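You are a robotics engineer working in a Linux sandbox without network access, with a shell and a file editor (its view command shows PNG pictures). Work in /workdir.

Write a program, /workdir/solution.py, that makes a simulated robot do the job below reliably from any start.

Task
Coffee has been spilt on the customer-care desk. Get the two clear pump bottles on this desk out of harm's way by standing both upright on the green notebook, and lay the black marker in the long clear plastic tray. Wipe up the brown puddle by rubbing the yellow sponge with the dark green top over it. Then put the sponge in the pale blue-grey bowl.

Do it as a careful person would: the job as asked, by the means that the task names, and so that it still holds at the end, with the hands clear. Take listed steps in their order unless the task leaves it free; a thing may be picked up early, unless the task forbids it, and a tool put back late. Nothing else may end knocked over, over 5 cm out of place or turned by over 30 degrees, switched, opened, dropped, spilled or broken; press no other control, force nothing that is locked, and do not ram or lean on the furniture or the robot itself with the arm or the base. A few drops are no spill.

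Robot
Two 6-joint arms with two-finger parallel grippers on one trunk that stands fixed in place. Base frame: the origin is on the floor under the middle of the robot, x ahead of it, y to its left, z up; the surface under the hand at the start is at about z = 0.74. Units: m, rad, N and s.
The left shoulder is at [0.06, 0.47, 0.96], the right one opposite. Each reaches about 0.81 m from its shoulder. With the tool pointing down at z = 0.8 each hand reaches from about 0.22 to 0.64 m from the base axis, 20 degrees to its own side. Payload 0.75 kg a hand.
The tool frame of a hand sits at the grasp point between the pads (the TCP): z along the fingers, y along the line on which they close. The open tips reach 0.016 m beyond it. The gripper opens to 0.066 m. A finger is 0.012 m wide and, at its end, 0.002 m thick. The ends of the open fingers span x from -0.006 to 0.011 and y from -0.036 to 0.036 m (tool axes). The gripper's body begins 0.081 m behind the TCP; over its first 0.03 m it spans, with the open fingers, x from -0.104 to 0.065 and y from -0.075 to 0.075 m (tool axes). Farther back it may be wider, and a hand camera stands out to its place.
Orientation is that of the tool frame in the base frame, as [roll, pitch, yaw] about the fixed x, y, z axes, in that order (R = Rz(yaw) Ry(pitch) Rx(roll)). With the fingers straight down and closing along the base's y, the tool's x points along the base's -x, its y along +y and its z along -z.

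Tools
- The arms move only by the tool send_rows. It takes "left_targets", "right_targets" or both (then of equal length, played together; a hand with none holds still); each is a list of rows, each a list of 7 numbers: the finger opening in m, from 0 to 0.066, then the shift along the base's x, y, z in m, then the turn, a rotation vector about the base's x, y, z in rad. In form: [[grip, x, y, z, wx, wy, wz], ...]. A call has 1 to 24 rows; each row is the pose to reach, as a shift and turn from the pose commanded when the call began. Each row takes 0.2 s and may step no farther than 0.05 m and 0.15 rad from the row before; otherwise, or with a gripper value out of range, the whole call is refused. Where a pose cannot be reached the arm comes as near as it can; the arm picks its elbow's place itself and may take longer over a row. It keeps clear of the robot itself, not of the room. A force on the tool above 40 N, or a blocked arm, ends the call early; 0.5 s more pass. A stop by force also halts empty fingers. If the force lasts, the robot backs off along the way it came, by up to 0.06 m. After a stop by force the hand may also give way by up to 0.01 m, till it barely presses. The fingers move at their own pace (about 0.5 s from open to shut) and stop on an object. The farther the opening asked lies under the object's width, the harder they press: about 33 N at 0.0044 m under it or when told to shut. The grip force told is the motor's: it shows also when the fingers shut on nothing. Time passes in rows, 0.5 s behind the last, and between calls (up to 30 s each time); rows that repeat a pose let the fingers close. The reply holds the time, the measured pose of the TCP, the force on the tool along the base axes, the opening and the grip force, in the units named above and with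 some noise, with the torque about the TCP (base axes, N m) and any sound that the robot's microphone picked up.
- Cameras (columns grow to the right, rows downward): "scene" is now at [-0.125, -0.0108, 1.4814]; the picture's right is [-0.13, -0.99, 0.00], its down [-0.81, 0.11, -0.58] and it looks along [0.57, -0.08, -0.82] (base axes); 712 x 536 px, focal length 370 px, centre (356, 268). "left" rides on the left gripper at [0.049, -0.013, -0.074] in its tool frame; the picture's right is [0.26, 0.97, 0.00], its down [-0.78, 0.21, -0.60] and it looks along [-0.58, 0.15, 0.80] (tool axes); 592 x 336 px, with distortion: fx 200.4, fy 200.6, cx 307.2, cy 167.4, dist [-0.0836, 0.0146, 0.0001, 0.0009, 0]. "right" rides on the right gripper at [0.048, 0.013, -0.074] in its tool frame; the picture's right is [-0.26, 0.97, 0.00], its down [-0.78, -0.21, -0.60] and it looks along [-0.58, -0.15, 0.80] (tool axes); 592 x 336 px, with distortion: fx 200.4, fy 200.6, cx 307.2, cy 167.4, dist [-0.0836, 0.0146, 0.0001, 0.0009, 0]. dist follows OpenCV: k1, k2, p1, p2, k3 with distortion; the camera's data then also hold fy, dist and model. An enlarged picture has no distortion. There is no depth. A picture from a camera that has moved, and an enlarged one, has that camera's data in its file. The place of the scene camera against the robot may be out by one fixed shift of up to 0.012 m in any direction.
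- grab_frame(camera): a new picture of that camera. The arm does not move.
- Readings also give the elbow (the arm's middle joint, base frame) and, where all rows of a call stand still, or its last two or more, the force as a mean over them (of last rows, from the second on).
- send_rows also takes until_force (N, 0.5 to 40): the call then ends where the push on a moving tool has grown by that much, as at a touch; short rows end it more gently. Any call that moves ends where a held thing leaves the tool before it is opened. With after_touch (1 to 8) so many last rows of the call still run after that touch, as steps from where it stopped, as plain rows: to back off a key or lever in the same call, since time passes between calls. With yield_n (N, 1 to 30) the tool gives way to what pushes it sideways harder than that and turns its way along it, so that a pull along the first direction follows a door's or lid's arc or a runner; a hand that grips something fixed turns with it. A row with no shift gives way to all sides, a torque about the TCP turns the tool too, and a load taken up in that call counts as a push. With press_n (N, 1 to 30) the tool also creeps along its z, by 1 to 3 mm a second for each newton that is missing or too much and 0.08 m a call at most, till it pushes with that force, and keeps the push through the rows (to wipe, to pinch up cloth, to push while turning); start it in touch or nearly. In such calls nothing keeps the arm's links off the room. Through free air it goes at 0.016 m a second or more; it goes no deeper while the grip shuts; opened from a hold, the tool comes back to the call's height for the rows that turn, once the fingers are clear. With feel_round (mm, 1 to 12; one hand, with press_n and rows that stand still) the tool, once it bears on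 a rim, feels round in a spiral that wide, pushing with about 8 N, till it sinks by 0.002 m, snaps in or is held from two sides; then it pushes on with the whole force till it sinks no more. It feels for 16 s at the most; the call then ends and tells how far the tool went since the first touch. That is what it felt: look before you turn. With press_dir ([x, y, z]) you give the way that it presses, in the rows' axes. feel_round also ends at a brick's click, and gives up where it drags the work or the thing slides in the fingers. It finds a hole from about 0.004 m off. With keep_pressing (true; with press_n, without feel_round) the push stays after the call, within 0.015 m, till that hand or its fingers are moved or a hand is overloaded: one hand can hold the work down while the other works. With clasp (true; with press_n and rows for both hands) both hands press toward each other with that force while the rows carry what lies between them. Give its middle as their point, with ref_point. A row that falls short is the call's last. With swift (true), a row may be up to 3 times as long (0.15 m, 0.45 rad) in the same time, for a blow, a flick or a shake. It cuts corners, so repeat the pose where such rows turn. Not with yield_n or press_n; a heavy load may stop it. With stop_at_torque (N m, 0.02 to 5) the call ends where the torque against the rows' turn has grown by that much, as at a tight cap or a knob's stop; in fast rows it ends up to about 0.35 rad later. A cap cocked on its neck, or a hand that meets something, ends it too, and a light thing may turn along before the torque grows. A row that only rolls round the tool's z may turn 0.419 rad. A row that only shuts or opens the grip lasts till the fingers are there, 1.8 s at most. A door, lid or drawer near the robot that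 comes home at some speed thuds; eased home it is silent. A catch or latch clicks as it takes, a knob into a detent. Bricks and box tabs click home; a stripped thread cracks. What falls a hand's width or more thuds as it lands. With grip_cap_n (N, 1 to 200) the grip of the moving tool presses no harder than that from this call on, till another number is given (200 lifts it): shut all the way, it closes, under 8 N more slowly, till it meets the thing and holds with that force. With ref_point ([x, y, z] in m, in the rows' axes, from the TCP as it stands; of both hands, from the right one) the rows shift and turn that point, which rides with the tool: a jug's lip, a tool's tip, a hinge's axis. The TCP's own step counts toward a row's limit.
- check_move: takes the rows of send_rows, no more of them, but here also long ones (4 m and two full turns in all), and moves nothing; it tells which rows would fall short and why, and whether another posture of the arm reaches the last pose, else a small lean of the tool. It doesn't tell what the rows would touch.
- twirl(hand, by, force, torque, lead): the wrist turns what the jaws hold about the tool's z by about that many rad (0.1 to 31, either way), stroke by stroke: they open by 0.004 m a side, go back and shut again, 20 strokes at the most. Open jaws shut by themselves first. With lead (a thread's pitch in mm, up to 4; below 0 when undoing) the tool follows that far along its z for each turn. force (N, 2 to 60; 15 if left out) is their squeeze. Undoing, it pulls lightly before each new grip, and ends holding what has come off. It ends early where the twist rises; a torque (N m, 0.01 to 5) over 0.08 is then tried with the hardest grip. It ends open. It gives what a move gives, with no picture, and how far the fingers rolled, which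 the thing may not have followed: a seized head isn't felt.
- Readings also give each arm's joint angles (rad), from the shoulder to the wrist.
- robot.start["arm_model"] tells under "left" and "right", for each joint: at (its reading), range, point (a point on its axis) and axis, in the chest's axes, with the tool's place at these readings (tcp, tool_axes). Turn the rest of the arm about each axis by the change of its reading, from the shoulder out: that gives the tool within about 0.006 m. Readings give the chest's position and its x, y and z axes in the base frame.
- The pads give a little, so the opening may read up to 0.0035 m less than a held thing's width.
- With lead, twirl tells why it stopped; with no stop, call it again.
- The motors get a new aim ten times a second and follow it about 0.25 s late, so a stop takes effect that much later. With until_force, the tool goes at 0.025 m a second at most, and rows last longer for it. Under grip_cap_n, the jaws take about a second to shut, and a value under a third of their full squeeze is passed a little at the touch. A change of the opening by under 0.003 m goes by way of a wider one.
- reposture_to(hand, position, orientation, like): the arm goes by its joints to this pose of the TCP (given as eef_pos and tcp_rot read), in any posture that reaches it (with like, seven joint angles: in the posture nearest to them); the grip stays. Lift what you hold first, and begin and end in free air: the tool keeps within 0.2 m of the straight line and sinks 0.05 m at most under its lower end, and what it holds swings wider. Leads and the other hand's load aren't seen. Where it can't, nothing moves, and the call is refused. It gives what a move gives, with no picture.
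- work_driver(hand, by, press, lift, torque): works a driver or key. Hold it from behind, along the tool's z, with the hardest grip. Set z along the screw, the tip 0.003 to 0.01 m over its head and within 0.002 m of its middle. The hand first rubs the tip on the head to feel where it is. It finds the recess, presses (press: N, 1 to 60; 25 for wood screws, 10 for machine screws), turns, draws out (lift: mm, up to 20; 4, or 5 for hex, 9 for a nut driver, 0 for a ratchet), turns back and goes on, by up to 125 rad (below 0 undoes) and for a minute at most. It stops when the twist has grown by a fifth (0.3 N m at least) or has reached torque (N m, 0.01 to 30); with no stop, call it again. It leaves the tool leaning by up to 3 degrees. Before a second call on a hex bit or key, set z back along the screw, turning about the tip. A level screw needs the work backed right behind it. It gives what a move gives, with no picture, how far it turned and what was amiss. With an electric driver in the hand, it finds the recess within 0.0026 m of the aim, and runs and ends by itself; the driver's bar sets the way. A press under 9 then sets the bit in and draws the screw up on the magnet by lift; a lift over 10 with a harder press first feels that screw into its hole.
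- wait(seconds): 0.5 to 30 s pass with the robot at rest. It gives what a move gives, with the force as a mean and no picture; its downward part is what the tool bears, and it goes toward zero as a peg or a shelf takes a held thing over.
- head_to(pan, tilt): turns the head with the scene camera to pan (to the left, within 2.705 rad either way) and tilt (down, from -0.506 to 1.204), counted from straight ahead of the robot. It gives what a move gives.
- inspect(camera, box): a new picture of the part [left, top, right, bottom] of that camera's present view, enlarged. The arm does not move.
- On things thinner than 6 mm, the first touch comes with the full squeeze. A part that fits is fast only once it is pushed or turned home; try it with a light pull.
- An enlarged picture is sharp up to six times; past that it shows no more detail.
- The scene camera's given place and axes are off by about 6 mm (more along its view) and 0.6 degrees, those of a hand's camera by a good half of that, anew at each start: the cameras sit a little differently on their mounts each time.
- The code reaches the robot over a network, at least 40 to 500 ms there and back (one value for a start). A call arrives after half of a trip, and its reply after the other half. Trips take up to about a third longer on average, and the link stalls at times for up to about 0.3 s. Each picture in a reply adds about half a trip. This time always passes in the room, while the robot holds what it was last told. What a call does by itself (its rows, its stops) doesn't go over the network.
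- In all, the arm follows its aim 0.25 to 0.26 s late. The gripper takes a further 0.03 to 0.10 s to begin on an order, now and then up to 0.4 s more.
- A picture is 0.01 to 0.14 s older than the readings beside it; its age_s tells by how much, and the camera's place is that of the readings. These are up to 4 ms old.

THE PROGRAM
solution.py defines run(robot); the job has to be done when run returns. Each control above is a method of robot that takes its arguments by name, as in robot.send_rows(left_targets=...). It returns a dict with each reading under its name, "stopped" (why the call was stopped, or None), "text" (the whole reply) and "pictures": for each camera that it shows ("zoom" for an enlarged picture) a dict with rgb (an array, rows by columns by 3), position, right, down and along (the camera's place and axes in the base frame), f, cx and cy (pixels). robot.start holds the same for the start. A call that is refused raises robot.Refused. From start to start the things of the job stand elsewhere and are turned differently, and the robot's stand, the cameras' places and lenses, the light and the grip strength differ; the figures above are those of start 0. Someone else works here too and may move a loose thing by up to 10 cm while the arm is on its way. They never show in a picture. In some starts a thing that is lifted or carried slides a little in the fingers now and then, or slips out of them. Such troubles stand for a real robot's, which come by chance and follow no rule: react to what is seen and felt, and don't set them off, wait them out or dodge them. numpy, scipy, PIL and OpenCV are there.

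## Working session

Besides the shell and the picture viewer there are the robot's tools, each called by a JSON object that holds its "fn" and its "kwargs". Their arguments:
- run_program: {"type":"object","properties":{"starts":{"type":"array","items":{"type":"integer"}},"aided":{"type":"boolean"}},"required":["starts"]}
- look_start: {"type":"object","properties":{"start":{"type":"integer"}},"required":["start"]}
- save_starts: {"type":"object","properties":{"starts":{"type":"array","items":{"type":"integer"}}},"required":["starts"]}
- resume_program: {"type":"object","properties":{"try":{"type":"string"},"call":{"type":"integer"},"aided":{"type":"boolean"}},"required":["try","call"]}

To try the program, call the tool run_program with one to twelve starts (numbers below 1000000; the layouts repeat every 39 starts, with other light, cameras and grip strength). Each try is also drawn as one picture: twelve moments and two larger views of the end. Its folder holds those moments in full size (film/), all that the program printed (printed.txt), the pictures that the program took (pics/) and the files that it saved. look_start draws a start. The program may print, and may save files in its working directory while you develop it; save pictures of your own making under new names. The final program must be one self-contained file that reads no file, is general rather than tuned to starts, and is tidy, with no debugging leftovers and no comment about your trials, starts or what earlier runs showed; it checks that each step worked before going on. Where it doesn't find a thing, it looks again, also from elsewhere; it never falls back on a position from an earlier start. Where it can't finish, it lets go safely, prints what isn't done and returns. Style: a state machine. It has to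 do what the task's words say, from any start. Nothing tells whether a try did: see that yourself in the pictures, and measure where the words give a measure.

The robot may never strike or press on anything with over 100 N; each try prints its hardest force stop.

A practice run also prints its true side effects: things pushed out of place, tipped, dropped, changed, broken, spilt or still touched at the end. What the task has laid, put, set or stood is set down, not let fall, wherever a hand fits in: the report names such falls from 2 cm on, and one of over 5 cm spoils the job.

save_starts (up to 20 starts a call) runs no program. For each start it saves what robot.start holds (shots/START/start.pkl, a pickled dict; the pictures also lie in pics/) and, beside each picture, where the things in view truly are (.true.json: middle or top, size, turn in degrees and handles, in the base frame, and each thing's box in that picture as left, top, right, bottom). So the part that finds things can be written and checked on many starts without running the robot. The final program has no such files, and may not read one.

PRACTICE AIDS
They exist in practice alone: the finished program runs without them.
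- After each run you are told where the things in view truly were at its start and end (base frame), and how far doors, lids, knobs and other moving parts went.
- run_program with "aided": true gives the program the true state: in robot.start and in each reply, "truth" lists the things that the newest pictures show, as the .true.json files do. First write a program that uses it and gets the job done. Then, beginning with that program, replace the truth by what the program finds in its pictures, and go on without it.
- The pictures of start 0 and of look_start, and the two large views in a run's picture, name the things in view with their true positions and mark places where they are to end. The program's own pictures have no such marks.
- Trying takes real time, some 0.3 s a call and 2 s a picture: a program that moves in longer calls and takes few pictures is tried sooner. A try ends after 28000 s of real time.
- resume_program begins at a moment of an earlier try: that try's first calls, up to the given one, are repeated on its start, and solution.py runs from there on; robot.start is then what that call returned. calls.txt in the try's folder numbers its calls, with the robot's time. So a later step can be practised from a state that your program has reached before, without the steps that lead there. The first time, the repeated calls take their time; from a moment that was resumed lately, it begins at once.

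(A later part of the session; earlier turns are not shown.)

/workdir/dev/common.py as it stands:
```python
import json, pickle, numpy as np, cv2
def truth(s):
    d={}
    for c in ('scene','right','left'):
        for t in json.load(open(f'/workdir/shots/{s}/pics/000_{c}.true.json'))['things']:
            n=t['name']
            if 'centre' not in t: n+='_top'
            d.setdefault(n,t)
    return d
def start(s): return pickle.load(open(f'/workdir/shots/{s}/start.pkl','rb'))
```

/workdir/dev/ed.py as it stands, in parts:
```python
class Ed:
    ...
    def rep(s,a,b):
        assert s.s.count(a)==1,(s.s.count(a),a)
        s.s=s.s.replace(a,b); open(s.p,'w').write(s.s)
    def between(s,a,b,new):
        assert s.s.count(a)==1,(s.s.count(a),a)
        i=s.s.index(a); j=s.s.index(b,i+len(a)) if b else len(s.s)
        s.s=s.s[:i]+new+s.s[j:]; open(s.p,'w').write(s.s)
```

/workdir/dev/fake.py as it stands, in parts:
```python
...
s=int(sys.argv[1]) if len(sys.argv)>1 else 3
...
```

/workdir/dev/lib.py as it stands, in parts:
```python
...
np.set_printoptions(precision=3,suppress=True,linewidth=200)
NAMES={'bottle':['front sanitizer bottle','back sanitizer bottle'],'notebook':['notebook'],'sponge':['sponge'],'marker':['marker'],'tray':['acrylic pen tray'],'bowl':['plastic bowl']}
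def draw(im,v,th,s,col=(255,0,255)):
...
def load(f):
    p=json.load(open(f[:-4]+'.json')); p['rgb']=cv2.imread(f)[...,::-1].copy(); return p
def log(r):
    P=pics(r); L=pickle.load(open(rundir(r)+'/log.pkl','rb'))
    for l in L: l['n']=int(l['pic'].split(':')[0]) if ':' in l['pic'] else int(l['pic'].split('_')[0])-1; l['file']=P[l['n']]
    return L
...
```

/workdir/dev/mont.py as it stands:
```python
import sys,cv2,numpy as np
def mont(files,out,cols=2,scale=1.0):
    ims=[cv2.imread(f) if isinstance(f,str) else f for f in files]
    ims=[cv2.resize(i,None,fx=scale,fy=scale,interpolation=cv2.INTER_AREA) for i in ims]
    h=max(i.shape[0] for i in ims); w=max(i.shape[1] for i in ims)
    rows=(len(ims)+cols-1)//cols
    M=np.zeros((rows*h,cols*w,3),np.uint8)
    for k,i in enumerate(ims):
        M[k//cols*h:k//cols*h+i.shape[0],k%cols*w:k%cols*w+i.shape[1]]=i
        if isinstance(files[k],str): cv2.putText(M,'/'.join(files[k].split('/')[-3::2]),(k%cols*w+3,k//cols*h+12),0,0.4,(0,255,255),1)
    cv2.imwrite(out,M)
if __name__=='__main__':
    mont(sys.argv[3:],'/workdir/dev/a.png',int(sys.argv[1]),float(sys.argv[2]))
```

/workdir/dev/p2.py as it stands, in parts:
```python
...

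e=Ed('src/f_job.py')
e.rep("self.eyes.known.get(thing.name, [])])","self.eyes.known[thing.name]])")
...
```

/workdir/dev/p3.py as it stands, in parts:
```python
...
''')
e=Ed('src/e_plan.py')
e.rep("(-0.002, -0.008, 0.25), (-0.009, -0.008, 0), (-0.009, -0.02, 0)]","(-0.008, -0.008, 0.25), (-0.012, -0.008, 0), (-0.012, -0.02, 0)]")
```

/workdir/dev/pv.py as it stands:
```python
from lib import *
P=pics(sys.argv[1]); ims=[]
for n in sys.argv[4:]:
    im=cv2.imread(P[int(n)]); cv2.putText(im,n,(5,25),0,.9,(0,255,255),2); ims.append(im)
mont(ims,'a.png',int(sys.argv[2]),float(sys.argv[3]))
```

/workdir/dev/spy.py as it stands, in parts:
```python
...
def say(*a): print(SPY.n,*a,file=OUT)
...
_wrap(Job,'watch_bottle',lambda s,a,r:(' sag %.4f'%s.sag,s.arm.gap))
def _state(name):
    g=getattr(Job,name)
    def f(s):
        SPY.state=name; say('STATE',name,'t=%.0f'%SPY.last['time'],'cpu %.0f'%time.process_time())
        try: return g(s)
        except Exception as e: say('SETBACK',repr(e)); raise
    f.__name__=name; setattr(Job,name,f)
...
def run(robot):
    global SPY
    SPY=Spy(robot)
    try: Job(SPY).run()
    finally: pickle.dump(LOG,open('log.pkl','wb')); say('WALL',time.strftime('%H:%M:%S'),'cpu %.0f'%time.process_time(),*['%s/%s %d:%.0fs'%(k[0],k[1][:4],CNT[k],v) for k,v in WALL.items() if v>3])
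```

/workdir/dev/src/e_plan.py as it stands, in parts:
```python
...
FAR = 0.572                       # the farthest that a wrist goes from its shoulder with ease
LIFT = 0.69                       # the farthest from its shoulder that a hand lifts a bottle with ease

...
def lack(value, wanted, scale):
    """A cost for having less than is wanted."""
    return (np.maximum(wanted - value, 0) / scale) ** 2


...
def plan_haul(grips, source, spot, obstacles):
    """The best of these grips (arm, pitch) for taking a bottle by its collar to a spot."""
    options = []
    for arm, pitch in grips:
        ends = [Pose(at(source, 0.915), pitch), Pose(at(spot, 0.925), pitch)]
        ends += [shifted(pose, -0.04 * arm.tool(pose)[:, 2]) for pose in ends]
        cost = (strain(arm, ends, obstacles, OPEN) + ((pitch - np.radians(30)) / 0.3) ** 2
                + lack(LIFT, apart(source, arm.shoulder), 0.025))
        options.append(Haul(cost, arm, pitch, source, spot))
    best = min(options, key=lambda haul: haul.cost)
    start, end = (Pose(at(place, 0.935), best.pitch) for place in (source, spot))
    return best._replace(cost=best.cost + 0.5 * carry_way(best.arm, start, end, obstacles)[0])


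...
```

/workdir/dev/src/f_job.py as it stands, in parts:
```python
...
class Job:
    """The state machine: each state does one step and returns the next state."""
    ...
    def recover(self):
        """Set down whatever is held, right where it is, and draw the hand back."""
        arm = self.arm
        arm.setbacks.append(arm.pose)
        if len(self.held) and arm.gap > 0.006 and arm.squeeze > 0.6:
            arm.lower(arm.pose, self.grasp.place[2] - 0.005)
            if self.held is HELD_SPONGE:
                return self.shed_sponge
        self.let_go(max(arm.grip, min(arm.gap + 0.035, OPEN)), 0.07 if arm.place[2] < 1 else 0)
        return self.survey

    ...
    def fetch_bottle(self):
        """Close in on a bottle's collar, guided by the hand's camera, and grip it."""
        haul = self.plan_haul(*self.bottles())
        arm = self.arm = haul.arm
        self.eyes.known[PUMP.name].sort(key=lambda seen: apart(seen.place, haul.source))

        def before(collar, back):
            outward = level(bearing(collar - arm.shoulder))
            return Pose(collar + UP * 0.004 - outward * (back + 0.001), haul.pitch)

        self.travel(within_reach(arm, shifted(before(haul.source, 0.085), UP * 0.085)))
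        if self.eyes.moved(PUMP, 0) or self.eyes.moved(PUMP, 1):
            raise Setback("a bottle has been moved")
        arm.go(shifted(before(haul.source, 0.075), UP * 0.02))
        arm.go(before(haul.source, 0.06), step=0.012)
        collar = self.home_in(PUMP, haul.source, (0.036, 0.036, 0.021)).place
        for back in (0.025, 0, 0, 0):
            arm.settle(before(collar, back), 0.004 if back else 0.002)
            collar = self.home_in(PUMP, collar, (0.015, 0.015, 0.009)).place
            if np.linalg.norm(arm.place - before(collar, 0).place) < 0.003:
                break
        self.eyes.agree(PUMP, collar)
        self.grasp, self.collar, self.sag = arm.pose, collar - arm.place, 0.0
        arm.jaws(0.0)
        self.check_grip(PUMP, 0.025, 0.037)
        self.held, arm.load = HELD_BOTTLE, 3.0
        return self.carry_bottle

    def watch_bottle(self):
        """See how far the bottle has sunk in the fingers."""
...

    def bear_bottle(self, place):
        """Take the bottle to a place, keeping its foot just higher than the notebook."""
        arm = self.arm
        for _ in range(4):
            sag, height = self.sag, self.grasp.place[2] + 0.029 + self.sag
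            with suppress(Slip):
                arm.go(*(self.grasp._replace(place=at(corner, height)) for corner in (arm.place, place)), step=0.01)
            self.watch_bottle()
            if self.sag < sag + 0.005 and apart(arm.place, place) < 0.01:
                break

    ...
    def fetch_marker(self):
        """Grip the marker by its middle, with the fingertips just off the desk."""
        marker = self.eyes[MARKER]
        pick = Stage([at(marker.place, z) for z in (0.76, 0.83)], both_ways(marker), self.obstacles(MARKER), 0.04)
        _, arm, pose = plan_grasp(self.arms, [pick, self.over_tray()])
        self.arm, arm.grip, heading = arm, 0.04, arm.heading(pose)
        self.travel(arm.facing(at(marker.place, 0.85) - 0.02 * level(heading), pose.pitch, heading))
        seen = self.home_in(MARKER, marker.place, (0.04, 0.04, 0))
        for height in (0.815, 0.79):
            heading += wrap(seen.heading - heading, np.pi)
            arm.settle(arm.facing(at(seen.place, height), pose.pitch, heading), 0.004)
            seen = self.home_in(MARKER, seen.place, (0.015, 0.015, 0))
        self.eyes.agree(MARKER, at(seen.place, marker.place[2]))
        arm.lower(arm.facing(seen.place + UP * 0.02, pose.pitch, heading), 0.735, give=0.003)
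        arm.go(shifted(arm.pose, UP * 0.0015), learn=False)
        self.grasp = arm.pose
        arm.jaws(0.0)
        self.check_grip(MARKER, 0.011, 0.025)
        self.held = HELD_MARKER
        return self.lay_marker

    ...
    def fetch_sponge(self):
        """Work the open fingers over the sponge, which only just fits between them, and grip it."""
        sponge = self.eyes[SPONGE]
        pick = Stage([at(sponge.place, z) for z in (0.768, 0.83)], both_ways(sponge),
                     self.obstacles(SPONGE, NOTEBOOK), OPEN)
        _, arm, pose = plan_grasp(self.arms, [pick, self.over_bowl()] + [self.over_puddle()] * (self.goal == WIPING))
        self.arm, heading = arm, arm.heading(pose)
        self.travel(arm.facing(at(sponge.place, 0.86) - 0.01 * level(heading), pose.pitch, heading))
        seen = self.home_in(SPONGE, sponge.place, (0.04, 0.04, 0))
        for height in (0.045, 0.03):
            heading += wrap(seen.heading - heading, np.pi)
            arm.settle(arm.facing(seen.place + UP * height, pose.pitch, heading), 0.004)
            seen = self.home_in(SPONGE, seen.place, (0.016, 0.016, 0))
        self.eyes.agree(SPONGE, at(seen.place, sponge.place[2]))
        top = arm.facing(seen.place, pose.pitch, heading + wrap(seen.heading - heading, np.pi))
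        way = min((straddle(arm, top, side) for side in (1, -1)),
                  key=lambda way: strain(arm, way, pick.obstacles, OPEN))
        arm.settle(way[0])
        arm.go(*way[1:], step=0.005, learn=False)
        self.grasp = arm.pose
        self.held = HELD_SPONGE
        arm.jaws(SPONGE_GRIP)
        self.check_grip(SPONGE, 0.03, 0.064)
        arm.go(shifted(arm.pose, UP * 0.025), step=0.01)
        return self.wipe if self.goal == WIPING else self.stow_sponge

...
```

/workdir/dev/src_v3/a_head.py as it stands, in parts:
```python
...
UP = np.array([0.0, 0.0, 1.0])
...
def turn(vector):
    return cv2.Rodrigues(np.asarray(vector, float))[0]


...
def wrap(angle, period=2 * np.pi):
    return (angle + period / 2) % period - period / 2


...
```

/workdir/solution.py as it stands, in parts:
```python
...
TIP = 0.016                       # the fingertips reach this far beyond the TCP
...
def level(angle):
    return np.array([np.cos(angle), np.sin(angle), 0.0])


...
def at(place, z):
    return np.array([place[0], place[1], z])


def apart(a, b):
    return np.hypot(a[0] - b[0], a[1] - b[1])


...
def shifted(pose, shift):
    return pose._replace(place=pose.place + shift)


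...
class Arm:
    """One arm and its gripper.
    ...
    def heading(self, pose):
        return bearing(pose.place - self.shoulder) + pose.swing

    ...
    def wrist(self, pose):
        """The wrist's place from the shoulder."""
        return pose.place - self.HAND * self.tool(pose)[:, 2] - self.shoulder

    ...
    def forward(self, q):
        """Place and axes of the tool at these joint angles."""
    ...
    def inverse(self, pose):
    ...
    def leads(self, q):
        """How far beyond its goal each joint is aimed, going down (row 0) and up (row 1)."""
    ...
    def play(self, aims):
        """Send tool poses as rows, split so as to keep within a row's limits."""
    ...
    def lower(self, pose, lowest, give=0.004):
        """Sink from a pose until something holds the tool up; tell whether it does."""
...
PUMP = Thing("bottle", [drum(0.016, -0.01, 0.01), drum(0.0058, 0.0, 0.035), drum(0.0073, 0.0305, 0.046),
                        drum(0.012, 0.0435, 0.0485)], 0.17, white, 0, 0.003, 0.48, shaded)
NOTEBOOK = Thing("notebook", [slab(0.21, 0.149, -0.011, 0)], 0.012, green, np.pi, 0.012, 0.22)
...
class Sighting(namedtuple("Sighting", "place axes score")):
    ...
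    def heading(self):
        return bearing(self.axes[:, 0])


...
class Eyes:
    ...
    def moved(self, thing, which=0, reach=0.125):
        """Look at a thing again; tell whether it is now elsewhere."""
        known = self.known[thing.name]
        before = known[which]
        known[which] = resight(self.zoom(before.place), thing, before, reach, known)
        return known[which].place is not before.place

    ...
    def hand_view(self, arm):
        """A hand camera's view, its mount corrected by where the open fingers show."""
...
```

```bash
cd /workdir/dev && grep -h "out of reach" ../runs/02[35]_*/out.txt | cut -c1-220 | head -3; cat > t26.py <<'E'
from lib import *
for r in sorted(sum((glob.glob(f'../runs/{k}_*') for k in sys.argv[1:]),[])):
    L=pickle.load(open(r+'/log.pkl','rb')); o=[]
    for st,th,a,b in(('lay_marker','tray','marker','acrylic pen tray'),('stow_sponge','bowl','sponge','plastic bowl')):
        l=[l for l in L if l.get('state')==st and l['thing']==th]
        if not l: continue
        T=l[-1]['T']; A=turn(UP*np.radians(T[b]['yaw']+90)) if th=='tray' else np.eye(3)
        o+=[th,np.round(1000*np.subtract(T[a]['centre'],T[b]['centre']))]
        if th=='tray': o+=['dyaw',round(np.degrees(wrap(np.radians(T[a]['yaw']-T[b]['yaw']+90),np.pi)))]
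        f=l[0]['fits']; 
        if f: o+=['head-true',np.round(1000*(f[0][0]-l[0]['T'][b]['centre']))[:2]]
    print(os.path.basename(r),*o)
E
python t26.py 023 025; awk '/STATE lay_marker/,/STATE survey/' ../runs/025_start32/out.txt | cut -c1-125
```

```text
118 TEXT left hand out of reach, approached as far as the arm can: row 2 (row 2: the arm can't take that pose from this posture; short by 0.003 m and 0.0 rad)
226 TEXT right hand out of reach, approached as far as the arm can: row 13 (row 13: the arm can't take that pose from this posture; short by 0.009 m and 0.035 rad)
227 TEXT right hand out of reach, approached as far as the arm can: row 1 (row 1: the arm can't take that pose from this posture; short by 0.011 m and 0.035 rad)
023_start2 tray [ 9.  2. 52.] dyaw -2 head-true [3. 4.] bowl [-2.  2. 60.] head-true [-3. 10.]
023_start29
023_start4
023_start5 tray [15. -3. 52.] dyaw 0 head-true [ 3. -4.] bowl [-7. -4. 63.] head-true [ 3. -0.]
023_start6 tray [ 5. -6. 53.] dyaw 0 head-true [-4. -5.] bowl [-5. -7. 64.] head-true [ 1. -5.]
023_start7
023_start8 tray [ 7. -1. 50.] dyaw 3 head-true [ 1. -2.] bowl [-4. -1. 64.] head-true [-2.  3.]
023_start9
025_start26 tray [ 5. -4. 50.] dyaw 3 head-true [-2. -1.]
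025_start29 tray [ -5. -12.  53.] dyaw 3 head-true [3. 4.] bowl [ 2.  6. 63.] head-true [ 5. 11.]
025_start32 tray [10. -7. 53.] dyaw 3 head-true [ -1. -13.] bowl [ 4. -5. 59.] head-true [  6. -13.]
025_start36 tray [-4.  2. 45.] dyaw -1 head-true [-4.  8.] bowl [-5. -1. 63.] head-true [-3.  2.]
025_start37 tray [14. -9. 46.] dyaw -1 head-true [  1. -10.] bowl [ 1. -3. 65.] head-true [ 1. -7.]
025_start4 tray [12. -7. 46.] dyaw -7 head-true [-6. -5.] bowl [ 0. -5. 67.] head-true [-5. -3.]
025_start7 tray [10. -7. 53.] dyaw 0 head-true [  2. -10.] bowl [ 0. -3. 59.] head-true [  1. -11.]
025_start9 tray [ 4.  0. 51.] dyaw -1 head-true [-0. -2.] bowl [-10.  -8.  64.] head-true [-4. -5.]
122 STATE lay_marker t=206 cpu 45
123   go r [ 0.4774 -0.2476  0.7792] p89 s57 n1 err [1.6 1.6 0.5] F [4.5, 2.1, -3.0] gap 0.0156 31.8
124  moved tray False 0.89 [ 0.4021 -0.3432  0.788 ] h-180 tilt0.0 [ -1. -13.  24.]
125   go r [ 0.4021 -0.3432  0.825 ] p89 s-20 n3 err [0.6 1.9 0.7] F [-0.4, 0.7, -3.1] gap 0.0156 32.3
126  moved tray False 0.74 [ 0.4021 -0.3432  0.788 ] h-180 tilt0.0 [ -1. -13.  24.]
127   go r [ 0.4021 -0.3432  0.8142] p89 s-20 n1 err [1.9 1.  0.8] F [4.7, 2.0, -2.3] gap 0.0156 31.9
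128   go r [ 0.4021 -0.3432  0.8142] p89 s-20 n1 err [0.8 0.5 0.5] F [2.7, 0.1, -3.7] gap 0.0156 31.8
129   go r [ 0.4021 -0.3432  0.7922] p89 s-20 n1 err [-0.6  0.1  0. ] F [-1.6, -1.2, -3.1] gap 0.0156 32.1
130   go r [ 0.4021 -0.3432  0.7872] p89 s-20 n1 err [0.7 0.4 0.7] F [5.9, 1.9, -2.3] gap 0.0156 31.7
131   go r [ 0.4021 -0.3432  0.7822] p89 s-20 n1 err [1.4 1.2 2.2] F [6.1, 3.4, 1.1] gap 0.0156 32.5
132   go r [ 0.4021 -0.3432  0.7772] p89 s-20 n1 err [ 1.3 -0.4  0.4] F [5.8, 0.8, -2.1] gap 0.0156 31.9
133   go r [ 0.4021 -0.3432  0.7752] p89 s-20 n1 err [ 0.3 -0.3  0.6] F [5.9, 1.0, -1.6] gap 0.0156 32.7
134   go r [ 0.4024 -0.3435  0.7758] p89 s-20 n1 err [0.  0.1 0. ] F [6.1, 0.6, -1.4] gap 0.0156 32.4
134  lower False [ 0.4024 -0.3434  0.7758]
135  jaws 0.0211 gap 0.0194 0.0
136   go r [ 0.4031 -0.343   0.7758] p89 s-20 n1 err [0.9 0.2 0. ] F [6.4, 2.1, -4.1] gap 0.0194 0.1
137  jaws 0.0211 gap 0.0236 0.1
138   go r [ 0.402  -0.343   0.8458] p89 s-20 n1 err [-0.6 -1.2 -0.1] F [0.1, 0.9, -2.5] gap 0.0213 0.0
138 STATE survey t=239 cpu 47
```

```bash
cd /workdir/dev && cat > probe6.py <<'E'

def run(robot):
    a=Arm(robot,'left'); a.grip=0.; q0=a.inverse(a.pose); L=a.leads(q0).mean(0); out=open('out.txt','w',buffering=1)
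    class S:
        def send_rows(s,**k): s.r=robot.send_rows(**k); return s.r
    a.robot=S()
    def step(d,n=1):
        q=q0+L+np.array([0,d[0],d[1],0,d[2],0]); a.play([a.forward(q)]*n); m=a.inverse(a.pose); r=a.robot.r; F=np.array(r['left_ft_force']); T=np.array(r['left_wrist_torque'])
        ax=np.cross(UP,level(m[0])); tq=lambda p:-(np.cross(a.place-p,F)+T)@ax
        print(d,n,'moved',np.round((m-q0)[[1,2,4]]*1e3),'lag',np.round((q-m)[[1,2,4]]*1e3),'tau %.1f %.1f %.1f'%(tq(a.shoulder),tq(np.array(r['left_elbow'])),tq(a.shoulder+a.wrist(a.pose))),'F',F,'z',a.place[2],file=out)
    try:
        for k in range(1,11): step((-k/100,-.012,-.006))
        for k in range(2): step((-.1,-.012,-.006),5)
        for k in range(9,0,-1): step((-k/100,-.012,-.006))
    except Setback as e: print(e,file=out)
E
cat src/*.py probe6.py > ../solution.py
```

```text
(no output)
```

{"fn": "resume_program", "kwargs": {"try": "025_start26", "call": 61}}

```text
start 26: the program ran to its end; ended at 121 s after 7 calls; force stops 1, the hardest at 40 N; side effects: sanitizer is still touched; sponge was laid on the spill, not wiped over it; sanitizer does not stay where it was left; picture: runs/026_start26/film.png
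truly, at the start (base frame, m): front sanitizer bottle middle [0.54, 0.081, 0.835], turned 63.0 degrees; notebook middle [0.402, 0.33, 0.746], turned -164.0 degrees; back sanitizer bottle middle [0.63, 0.054, 0.831], turned -74.0 degrees; marker middle [0.48, -0.183, 0.749], turned -180.0 degrees; acrylic pen tray top [0.403, -0.28, 0.743], turned -180.0 degrees; sponge middle [0.31, 0.092, 0.756]; plastic bowl middle [0.356, -0.106, 0.768], turned -12.0 degrees; front sanitizer bottle pump middle [0.541, 0.077, 0.95], slid to -0.0 (shut 0.0, open 0.013); back sanitizer bottle pump middle [0.631, 0.05, 0.942], slid to -0.0 (shut 0.0, open 0.013); acrylic pen tray middle [0.403, -0.28, 0.764], turned -180.0 degrees; marker cap middle [0.479, -0.23, 0.75], turned -180.0 degrees; extension card middle [0.56, 0.31, 0.74], turned -94.0 degrees; tick key middle [0.632, -0.22, 0.758], slid to 0.0 (shut 0.0, open 0.003); escape key middle [0.644, -0.202, 0.759], slid to 0.0 (shut 0.0, open 0.003); control key middle [0.591, -0.284, 0.754], slid to 0.0 (shut 0.0, open 0.003); tab key middle [0.625, -0.238, 0.757], slid to 0.0 (shut 0.0, open 0.003)
truly, at the end (base frame, m): front sanitizer bottle middle [0.397, 0.276, 0.848], turned 72.0 degrees; notebook middle [0.402, 0.33, 0.746], turned -164.0 degrees; back sanitizer bottle middle [0.633, 0.053, 0.839], turned -74.0 degrees; marker middle [0.48, -0.183, 0.749], turned -180.0 degrees; acrylic pen tray top [0.403, -0.28, 0.743], turned -180.0 degrees; sponge middle [0.31, 0.092, 0.756]; plastic bowl middle [0.356, -0.106, 0.768], turned -12.0 degrees; back sanitizer bottle pump middle [0.632, 0.048, 0.95], slid to -0.0 (shut 0.0, open 0.013); plastic fork middle [0.686, -0.162, 0.744], turned 139.0 degrees; extension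 card middle [0.56, 0.31, 0.74], turned -94.0 degrees; front sanitizer bottle pump middle [0.399, 0.273, 0.963], slid to -0.0 (shut 0.0, open 0.013); caps key middle [0.616, -0.256, 0.756], slid to 0.0 (shut 0.0, open 0.003); call card middle [0.884, -0.126, 0.74], turned -126.0 degrees; marker cap middle [0.479, -0.23, 0.75], turned -180.0 degrees; shift key middle [0.61, -0.274, 0.755], slid to 0.0 (shut 0.0, open 0.003); control key middle [0.591, -0.284, 0.754], slid to 0.0 (shut 0.0, open 0.003)
truly, parts that move: front sanitizer bottle pump slides from 0 (shut) to 13 (open) mm: -0 at the start, -0 to -0 on the way, -0 at the end; back sanitizer bottle pump slides from 0 (shut) to 13 (open) mm: -0 at the start, -0 to -0 on the way, -0 at the end; tick key slides from 0 (shut) to 3 (open) mm: 0 at the start, 0 to 0 on the way, 0 at the end; escape key slides from 0 (shut) to 3 (open) mm: 0 at the start, 0 to 0 on the way, 0 at the end; control key slides from 0 (shut) to 3 (open) mm: 0 at the start, 0 to 0 on the way, 0 at the end; tab key slides from 0 (shut) to 3 (open) mm: 0 at the start, 0 to 0 on the way, 0 at the end; caps key slides from 0 (shut) to 3 (open) mm: 0 at the start, 0 to 0 on the way, 0 at the end; one key slides from 0 (shut) to 3 (open) mm: 0 at the start, 0 to 0 on the way, 0 at the end
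```

```bash
cd /workdir/dev && cat ../runs/026_*/out.txt
```

```text
(-0.01, -0.012, -0.006) 1 moved [ 1. -9.  1.] lag [-41. -10. -10.] tau -5.8 -6.6 -3.2 F [-15.6  10.7  -7.5] z 0.9103
(-0.02, -0.012, -0.006) 1 moved [-0. -9.  1.] lag [-50. -10.  -9.] tau -6.7 -5.4 -2.3 F [-5.4  5.3 -9. ] z 0.9109
(-0.03, -0.012, -0.006) 1 moved [ -1. -14.   2.] lag [-59.  -5. -11.] tau -7.8 -6.8 -2.8 F [ -9.1   8.1 -10.8] z 0.9136
(-0.04, -0.012, -0.006) 1 moved [ -1. -20.   7.] lag [-69.   0. -16.] tau -7.2 -3.9 -1.1 F [  2.8  -2.7 -10.3] z 0.9151
(-0.05, -0.012, -0.006) 1 moved [ -2. -20.   8.] lag [-78.   1. -17.] tau -8.2 -3.0 0.0 F [  9.9  -6.7 -12.9] z 0.9157
(-0.06, -0.012, -0.006) 1 moved [ -1. -23.  10.] lag [-89.   4. -18.] tau -7.9 -0.8 1.5 F [ 20.2 -14.1 -12.9] z 0.9163
stopped in row 1 (left hand): the force on the tool passed its limit at 40 N (the readings are from after the stop); the commanded pose is now the measured one
```

```bash
cd /workdir/dev && python - <<'E'
from ed import Ed
e=Ed('src/f_job.py')
e.between("    def bear_bottle(","        self.eyes.moved(PUMP, 1)\n        self.eyes.moved(NOTEBOOK)",'''    def bear_bottle(self, place, lift=0.029):
        """Take the bottle to a place, its foot kept just higher than the notebook or at another lift."""
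        arm = self.arm
        for _ in range(4):
            sag, height = self.sag, self.grasp.place[2] + lift + self.sag
            way = [self.grasp._replace(place=at(corner, height)) for corner in (arm.place, place)]
            with suppress(Slip):
                arm.go(*way, step=0.01, learn=lift > NOTEBOOK.height)
            self.watch_bottle()
            if self.sag < sag + 0.005 and apart(arm.place, place) < 0.01:
                break

    def carry_bottle(self):
        """Carry the bottle in short legs, as it may slide, till it hangs over the notebook.

        Far out, the shoulder is too weak to raise it, so there it is first skimmed inward.
        """
        arm = self.arm
        outward, excess = level(arm.heading(self.grasp)), apart(arm.place, arm.shoulder) - LIFT
        for inward in np.arange(0.02, excess + 0.02, 0.02):
            self.bear_bottle(self.grasp.place - outward * inward, 0.009)
        self.bear_bottle(arm.place)
''')
e.rep("arm.lower(arm.pose, self.grasp.place[2] - 0.005)","arm.lower(arm.pose, self.grasp.place[2] - 0.012, give=0.012)")
e.rep("        arm.go(shifted(arm.pose, UP * 0.0015), learn=False)\n","")
e=Ed('src/e_plan.py')
e.rep("LIFT = 0.69  ","LIFT = 0.67  ")
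e.rep("lack(LIFT, apart(source, arm.shoulder), 0.025)","lack(LIFT, apart(source, arm.shoulder), 0.035)")
e=Ed('spy.py')
e.rep("def _state(name):",'''_fo=Arm.follow
def _follow(s,path,learn):
    d=dict(thing='move',pic='0:x',n=SPY.n,side=s.side,start=s.inverse(s.pose),path=np.array(path),learn=learn,learnt=s.learnt.copy(),leads=s.leads(path[-1]),load=s.load,state=SPY.state,adrift=s.adrift); MOV.append(d)
    _fo(s,path,learn); d['end']=s.inverse(s.pose); d['q']=s.posture
Arm.follow=_follow; MOV=[]
def _state(name):''')
e.rep("finally: pickle.dump(LOG,open('log.pkl','wb'));","finally: pickle.dump(LOG,open('log.pkl','wb')); pickle.dump(MOV,open('mov.pkl','wb'));")
E
cat > probe7.py <<'E'

_go=Arm.go
def go(s,*p,**k):
    if len(p)==4 and k.get('step')==.005:
        for q in p:
            _go(s,q,**k); v=JOB.eyes.hand_view(s); t=SPY.T['sponge']; A=turn(UP*s.heading(s.pose))
            say('STAGE','tips',*[np.round(1000*(s.place+s.axes@[.003,y,TIP]-t['centre'])@A) for y in(-.033,.033)],t['centre'],t['top_z'],'q',s.posture)
    else: _go(s,*p,**k)
Arm.go=go
_ji=Job.__init__
def ji(s,r):
    global JOB
    JOB=s; _ji(s,r)
Job.__init__=ji; Job.wipe=lambda s:None
E
cat src/*.py spy.py probe7.py > ../solution.py; python fake.py 3 | tail -3
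```

```text
ok 129 moves 303 s
```

{"fn": "resume_program", "kwargs": {"try": "025_start26", "call": 182, "aided": true}}

```text
start 26: the program ran to its end; ended at 377 s after 29 calls; force stops 2, the hardest at 40 N; side effects: sponge is still touched; sponge was laid on the spill, not wiped over it; picture: runs/027_start26/film.png
truly, at the start (base frame, m): front sanitizer bottle middle [0.54, 0.081, 0.835], turned 63.0 degrees; notebook middle [0.402, 0.33, 0.746], turned -164.0 degrees; back sanitizer bottle middle [0.63, 0.054, 0.831], turned -74.0 degrees; marker middle [0.48, -0.183, 0.749], turned -180.0 degrees; acrylic pen tray top [0.403, -0.28, 0.743], turned -180.0 degrees; sponge middle [0.31, 0.092, 0.756]; plastic bowl middle [0.356, -0.106, 0.768], turned -12.0 degrees; front sanitizer bottle pump middle [0.541, 0.077, 0.95], slid to -0.0 (shut 0.0, open 0.013); back sanitizer bottle pump middle [0.631, 0.05, 0.942], slid to -0.0 (shut 0.0, open 0.013); acrylic pen tray middle [0.403, -0.28, 0.764], turned -180.0 degrees; marker cap middle [0.479, -0.23, 0.75], turned -180.0 degrees; extension card middle [0.56, 0.31, 0.74], turned -94.0 degrees; tick key middle [0.632, -0.22, 0.758], slid to 0.0 (shut 0.0, open 0.003); escape key middle [0.644, -0.202, 0.759], slid to 0.0 (shut 0.0, open 0.003); control key middle [0.591, -0.284, 0.754], slid to 0.0 (shut 0.0, open 0.003); tab key middle [0.625, -0.238, 0.757], slid to 0.0 (shut 0.0, open 0.003)
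truly, at the end (base frame, m): front sanitizer bottle middle [0.397, 0.276, 0.848], turned 72.0 degrees; notebook middle [0.402, 0.33, 0.746], turned -164.0 degrees; back sanitizer bottle middle [0.403, 0.375, 0.844], turned -53.0 degrees; marker middle [0.407, -0.282, 0.753], turned 93.0 degrees; acrylic pen tray top [0.402, -0.282, 0.743], turned -178.0 degrees; sponge middle [0.303, 0.096, 0.78]; plastic bowl middle [0.356, -0.106, 0.768], turned -12.0 degrees; front sanitizer bottle pump middle [0.399, 0.273, 0.963], slid to -0.0 (shut 0.0, open 0.013); back sanitizer bottle pump middle [0.406, 0.372, 0.955], slid to -0.0 (shut 0.0, open 0.013); extension card middle [0.56, 0.31, 0.74], turned -94.0 degrees; marker cap middle [0.36, -0.284, 0.754], turned 93.0 degrees; acrylic pen tray middle [0.402, -0.282, 0.764], turned -178.0 degrees
truly, parts that move: front sanitizer bottle pump slides from 0 (shut) to 13 (open) mm: -0 at the start, -0 to -0 on the way, -0 at the end; back sanitizer bottle pump slides from 0 (shut) to 13 (open) mm: -0 at the start, -0 to -0 on the way, -0 at the end; tick key slides from 0 (shut) to 3 (open) mm: 0 at the start, 0 to 0 on the way, 0 at the end; escape key slides from 0 (shut) to 3 (open) mm: 0 at the start, 0 to 0 on the way, 0 at the end; control key slides from 0 (shut) to 3 (open) mm: 0 at the start, 0 to 0 on the way, 0 at the end; tab key slides from 0 (shut) to 3 (open) mm: 0 at the start, 0 to 0 on the way, 0 at the end; function one key slides from 0 (shut) to 3 (open) mm: 0 at the start, 0 to 0 on the way, 0 at the end; one key slides from 0 (shut) to 3 (open) mm: 0 at the start, 0 to 0 on the way, 0 at the end
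```

```bash
cd /workdir/dev && sed -n 180,184p ../runs/025_start26/calls.txt; grep -E "STAGE|see| go " ../runs/027_*/out.txt | tail -22 | cut -c1-170; python pv.py 027_start26 2 1 $(grep STAGE ../runs/027_*/out.txt | awk '{print $1}' | head -4)
```

```text
180 311.3 s send_rows
181 313.9 s send_rows
182 317.7 s send_rows
183 317.8 s inspect
184 317.9 s inspect
3   go l [0.33 0.52 1.08] p90 s0 n2 err [-0.1 -0.1  0.9] F [-5.4, -2.2, -6.5] gap 0.0659 0.0
6   go r [ 0.33 -0.52  1.08] p90 s0 n2 err [ 0.2 -0.1  0.1] F [1.7, 0.6, -1.3] gap 0.0655 0.1
12   go l [0.3155 0.0926 0.86  ] p60 s-72 n3 err [0.9 0.1 0. ] F [-3.1, 2.6, -2.4] gap 0.0659 0.1
13  see 013:left sponge 0.65 [0.3117 0.084  0.7777] h50 tilt0.8 [ 2. -8. 22.]
14   go l [0.3117 0.084  0.8227] p60 s-73 n1 err [0.5 1.1 0.7] F [-4.8, 5.2, -0.7] gap 0.0659 0.0
15  see 015:left sponge 0.65 [0.3137 0.0865 0.7774] h50 tilt1.3 [ 4. -5. 21.]
16   go l [0.3137 0.0865 0.8074] p60 s-74 n1 err [-0.6  0.5 -1.1] F [-0.7, 0.3, -1.5] gap 0.0659 0.1
17  see 017:left sponge 0.75 [0.3147 0.0883 0.7776] h50 tilt1.8 [ 5. -4. 22.]
18   go l [0.3272 0.0848 0.8106] p60 s-75 n1 err [ 1.6  1.7 -0.4] F [-9.1, 8.1, -1.5] gap 0.0659 0.1
19   go l [0.3272 0.0848 0.8106] p60 s-75 n1 err [ 0.2  0.  -0.5] F [1.9, -1.2, -1.1] gap 0.0659 0.1
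20   go l [0.3272 0.0848 0.7926] p60 s-75 n1 err [ 0.7 -0.1 -1.1] F [-6.5, 5.8, -1.6] gap 0.0659 0.1
21 STAGE tips [ -1. -17.  29.] [-1. 47. 12.] [0.31, 0.092, 0.756] 0.772 q [ 0.747  0.771  0.     1.415  0.564  1.234 -1.728]
22   go l [0.3157 0.0944 0.7926] p60 s-74 n1 err [ 0.6  1.  -0.9] F [0.0, -0.4, -2.0] gap 0.0659 0.2
23 STAGE tips [ -2. -28.  29.] [-2. 36. 13.] [0.306, 0.095, 0.756] 0.772 q [ 0.747  0.728  0.     1.504  0.574  1.196 -1.754]
24   go l [0.309  0.1001 0.785 ] p60 s-74 n1 err [ 0.4  0.2 -1.6] F [0.8, -1.8, -2.9] gap 0.0659 0.0
25 STAGE tips [ -3. -30.  12.] [-3. 36. 12.] [0.302, 0.096, 0.756] 0.772 q [ 0.752  0.609  0.     1.761  0.703  0.874 -2.014]
26   go l [0.309  0.1001 0.773 ] p60 s-74 n1 err [ 0.3  0.6 -0.9] F [0.3, 0.0, -1.1] gap 0.0659 0.1
27 STAGE tips [ -2. -30.   1.] [-2. 36.  1.] [0.302, 0.097, 0.756] 0.772 q [ 0.752  0.635  0.     1.763  0.717  0.855 -2.033]
29   go l [0.3094 0.1007 0.7972] p60 s-74 n1 err [ 1.4 -0.7  0.7] F [4.8, -5.3, -2.6] gap 0.0475 5.1Traceback (most recent call last):
  File "/workdir/dev/pv.py", line 2, in <module>
    P=pics(sys.argv[1]); ims=[]
  File "/workdir/dev/lib.py", line 18, in pics
    assert len(F)==len(C),(len(F),len(C)); return dict(zip(C,F))
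           ^^^^^^^^^^^^^^
AssertionError: (12, 83)
```

```bash
cd /workdir/dev && wc -l src/*.py && cat build.sh && cat src/a_head.py src/b_arm.py
```

```text
   63 src/a_head.py
  203 src/b_arm.py
  266 src/c_see.py
  116 src/d_eyes.py
  211 src/e_plan.py
  394 src/f_job.py
 1253 total
cd /workdir/dev; cat src/*.py spy.py > ../solution.py; python -m py_compile ../solution.py; rm -rf ../__pycache__
"""Clear the customer-care desk and wipe up the coffee.

A state machine stands both pump bottles on the notebook, lays the marker in
the tray, wipes the puddle with the sponge and puts the sponge in the bowl.
The head camera finds the things and checks every step; the hand cameras guide
the last centimetres, since the arms' readings are only roughly true.
"""
from collections import Counter, namedtuple
from contextlib import suppress

import cv2
import numpy as np
from scipy.ndimage import map_coordinates
from scipy.spatial import KDTree
from scipy.spatial.transform import Rotation

DESK = 0.74
UP = np.array([0.0, 0.0, 1.0])
OPEN = 0.066
TIP = 0.016                       # the fingertips reach this far beyond the TCP
DOWN = np.pi / 2                  # pitch of a tool that points straight down


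class Setback(Exception):
    """A step did not work out; the state machine decides how to go on."""


class Slip(Setback):
    """A held thing has come loose."""


def turn(vector):
    return cv2.Rodrigues(np.asarray(vector, float))[0]


def turn_vector(matrix):
    return Rotation.from_matrix(matrix).as_rotvec()


def unit(vectors):
    return vectors / np.linalg.norm(vectors, axis=-1, keepdims=True)


def level(angle):
    return np.array([np.cos(angle), np.sin(angle), 0.0])


def bearing(vector):
    return np.arctan2(vector[1], vector[0])


def wrap(angle, period=2 * np.pi):
    return (angle + period / 2) % period - period / 2


def at(place, z):
    return np.array([place[0], place[1], z])


def apart(a, b):
    return np.hypot(a[0] - b[0], a[1] - b[1])


# ---------------------------------------------------------------- the arms

# pitch: how far the fingers point down; swing: how far their heading is turned from
# the line that leads out from the shoulder; roll: how far they lean to the side.
Pose = namedtuple("Pose", "place pitch swing roll", defaults=[0.0, 0.0])


def shifted(pose, shift):
    return pose._replace(place=pose.place + shift)


def lined(poses, step):
    """The straight ways through these poses in short steps, without the first pose."""
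    path = []
    for a, b in zip(poses, poses[1:]):
        count = int(max(np.linalg.norm(b.place - a.place), abs(b.pitch - a.pitch) / 4,
                        abs(b.swing - a.swing) / 5, abs(b.roll - a.roll) / 4) / step) + 1
        path += [Pose(*(u + (v - u) * k / count for u, v in zip(a, b))) for k in range(1, count + 1)]
    return path


class Arm:
    """One arm and its gripper.

    The joints stick, so each is aimed beyond its goal by a lead that depends
    on its load and direction and is learnt from every free move.
    """

    UPPER, CRANK, FORE, HAND = 0.30585, 0.196, 0.3, 0.1998
    TOOL = np.array([[0.0, 0.0, 1.0], [0.0, 1.0, 0.0], [-1.0, 0.0, 0.0]])
    LEAD = np.array([[-2.3, -11, 0, 0, -5.5, -3], [2.3, 1, 1, 0, 0.5, 3]]) * 1e-3
    LEAD_PER_NM = np.array([[0, -3.5, -3, 0, 0, 0], [0, -0.7, 0, 0, 0, 0]]) * 1e-3

    def __init__(self, robot, side):
        self.robot, self.side = robot, side
        outward = 1 if side == "left" else -1
        self.shoulder = np.array([0.06, 0.47 * outward, 0.96])
        self.rest = Pose(np.array([0.33, 0.52 * outward, 1.08]), DOWN)
        self.learnt = np.zeros((2, 6))
        self.grip, self.load = OPEN, 0.0
        self.adrift = False
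        self.setbacks = []
        self.read(robot.start)
        self.infer_aim()

    def read(self, reply):
        def value(name):
            return np.array(reply[f"{self.side}_{name}"])
        self.place, self.angles, self.posture = value("eef_pos"), value("tcp_rot"), value("joint angles")
        self.axes = Rotation.from_euler("xyz", self.angles).as_matrix()
        self.gap, self.squeeze = float(value("finger_gap")), float(value("gripper_force"))
        ahead, roll = unit(np.cross(self.axes[:, 1], UP)), np.arcsin(self.axes[2, 1])
        pitch = np.arctan2(-self.axes[:, 0] @ ahead, self.axes[:, 2] @ ahead)
        pose = self.facing(self.place, pitch, bearing(ahead), roll if abs(roll) > 0.1 else 0.0)
        straight = pose.pitch < 1.0 and abs(pose.swing) < 0.1
        self.pose = pose._replace(swing=0.0) if straight else pose

    def facing(self, place, pitch, heading, roll=0.0):
        return Pose(place, pitch, wrap(heading - bearing(place - self.shoulder)), roll)

    def heading(self, pose):
        return bearing(pose.place - self.shoulder) + pose.swing

    def tool(self, pose):
        return turn(UP * self.heading(pose)) @ turn([pose.roll, 0, 0]) @ turn([0, pose.pitch, 0]) @ self.TOOL

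    def wrist(self, pose):
        """The wrist's place from the shoulder."""
        return pose.place - self.HAND * self.tool(pose)[:, 2] - self.shoulder

    def stretch(self, pose):
        return np.linalg.norm(self.wrist(pose))

    def forward(self, q):
        """Place and axes of the tool at these joint angles."""
        waist = turn(UP * q[0])
        fore = waist @ turn([0, q[1] + q[2] - np.pi / 2, 0])
        axes = fore @ turn([q[3], 0, 0]) @ turn([0, q[4], 0]) @ turn([q[5], 0, 0]) @ self.TOOL
        upper = waist @ [np.sin(q[1] + self.CRANK), 0, np.cos(q[1] + self.CRANK)]
        place = self.shoulder + self.UPPER * upper + self.FORE * fore[:, 0] + self.HAND * axes[:, 2]
        return place, axes

    def inverse(self, pose):
        wrist, a, b = self.wrist(pose), self.UPPER, self.FORE
        span = np.clip(np.linalg.norm(wrist), 0.1, 0.6)
        lean = (np.arctan2(np.hypot(*wrist[:2]), wrist[2])
                - np.arccos((a * a + span * span - b * b) / (2 * a * span)))
        bend = np.pi - np.arccos((a * a + b * b - span * span) / (2 * a * b))
        fore = turn(UP * bearing(wrist)) @ turn([0, lean + bend - np.pi / 2, 0])
        rest = fore.T @ self.tool(pose) @ self.TOOL.T
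        twist = wrap(np.arctan2(rest[1, 0], -rest[2, 0]), np.pi)
        rest = turn([-twist, 0, 0]) @ rest
        return np.array([bearing(wrist), lean - self.CRANK, bend + self.CRANK, twist,
                         np.arctan2(-rest[2, 0], rest[0, 0]), np.arctan2(-rest[1, 2], rest[1, 1])])

    def leads(self, q):
        """How far beyond its goal each joint is aimed, going down (row 0) and up (row 1)."""
        upper, fore = np.sin(q[1] + self.CRANK), np.sin(q[1] + q[2])
        hand = fore * np.cos(q[4]) + np.cos(q[1] + q[2]) * np.sin(q[4]) * np.cos(q[3])
        torque = np.zeros(6)
        torque[4] = (0.9 + self.load * self.HAND) * hand
        torque[2] = (4.5 + self.load * self.FORE) * fore + torque[4]
        torque[1] = (7.9 + self.load * self.UPPER) * upper + torque[2]
        return self.LEAD + self.LEAD_PER_NM * torque + self.learnt

    def anchor(self):
        """Command the present pose outright, so that the aim is known."""
        self.aim = self.place, self.axes
        self.read(self.robot.reposture_to(hand=self.side, position=self.place.tolist(),
                                          orientation=self.angles.tolist(), like=self.posture.tolist()))

    def infer_aim(self):
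        """Reckon the aim from where the arm rests, as a stop leaves it unknown."""
        q = self.inverse(self.pose)
        place, axes = self.forward(q + self.leads(q).mean(0))
        self.aim = place, axes @ self.tool(self.pose).T @ self.axes

    def play(self, aims):
        """Send tool poses as rows, split so as to keep within a row's limits."""
        poses, last = [], self.aim
        for place, axes in aims:
            shift, twist = place - last[0], turn_vector(axes @ last[1].T)
            parts = int(max(np.linalg.norm(shift) / 0.049, np.linalg.norm(twist) / 0.145)) + 1
            poses += [(last[0] + shift * k / parts, turn(twist * k / parts) @ last[1])
                      for k in range(1, parts + 1)]
            last = poses[-1]
        for first in range(0, len(poses), 24):
            batch = poses[first:first + 24]
            rows = [np.r_[self.grip, place - self.aim[0], turn_vector(axes @ self.aim[1].T)].tolist()
                    for place, axes in batch]
            reply = self.robot.send_rows(**{f"{self.side}_targets": rows})
            self.read(reply)
            self.aim = batch[-1]
            if reply["stopped"]:
                self.adrift = True
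                self.infer_aim()
                raise (Slip if "left the tool" in reply["stopped"] else Setback)(reply["stopped"])

    def follow(self, path, learn):
        """Run through joint angles, then slacken so that the arm stays where it is."""
        start = reached = self.inverse(self.pose)
        way, aims = np.zeros(6), []
        for q in path:
            step = np.where(abs(q - reached) > 0.0015, q - reached, 0.0)
            way = np.where(step != 0, np.sign(step), way)
            low, high = self.leads(q)
            lead = (low + high) / 2 + way * (high - low) / 2
            if not aims:
                aims.append(reached + lead)
            reached = reached + step
            aims.append(reached + lead)
        aims += [aims[-1]] * 2 + [reached + self.leads(reached).mean(0)]
        self.play([self.forward(q) for q in aims])
        if learn and self.adrift:
            self.adrift = False
            self.infer_aim()
        elif learn:
            end = self.inverse(self.pose)
            miss = np.clip(reached - end, -0.012, 0.012) * np.where(abs(end - start) < 0.0015, 1.0, 0.4)
            for j in (0, 1, 2, 4):
                self.learnt[int(way[j] > 0), j] += miss[j] * abs(way[j])
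            self.learnt = np.clip(self.learnt, -0.025, 0.025)

    def go(self, *poses, step=0.025, learn=True):
        """Move through poses. If the load comes loose but is gripped again as before, go on."""
        if max(self.stretch(pose) for pose in poses) > 0.597:
            raise Setback(f"the {self.side} arm cannot reach there")
        path, gap = lined([self.pose, *poses], step), self.gap
        for _ in range(len(path) + 8):
            with suppress(Slip):
                return self.follow([self.inverse(pose) for pose in path], learn)
            self.jaws(self.grip)
            if self.squeeze < 0.6 or self.gap < gap - 0.005:
                break
            path = path[np.argmin([np.linalg.norm(pose.place - self.place) for pose in path]):]
        raise Slip("the load has slipped")

    def settle(self, pose, within=0.002):
        """Go to a pose and correct until the reading is near enough."""
        for _ in range(4):
            self.go(pose, step=0.01)
            if np.linalg.norm(self.place - pose.place) < within:
                break

    def lower(self, pose, lowest, give=0.004):
        """Sink from a pose until something holds the tool up; tell whether it does."""
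        height, held = pose.place[2], False
        while height > lowest and not held:
            height, before = max(height - 0.005, lowest), self.place[2]
            self.go(pose._replace(place=at(pose.place, height)), step=0.005, learn=False)
            held = self.place[2] - height > give and before - self.place[2] < 0.003
        self.go(self.pose, learn=False)
        return held

    def jaws(self, opening):
        """Set the fingers; if their hold comes loose meanwhile, set them again."""
        self.grip = opening
        for _ in range(10):
            with suppress(Slip):
                return self.play([self.aim] * 2)
        raise Slip("the fingers get no hold")
```

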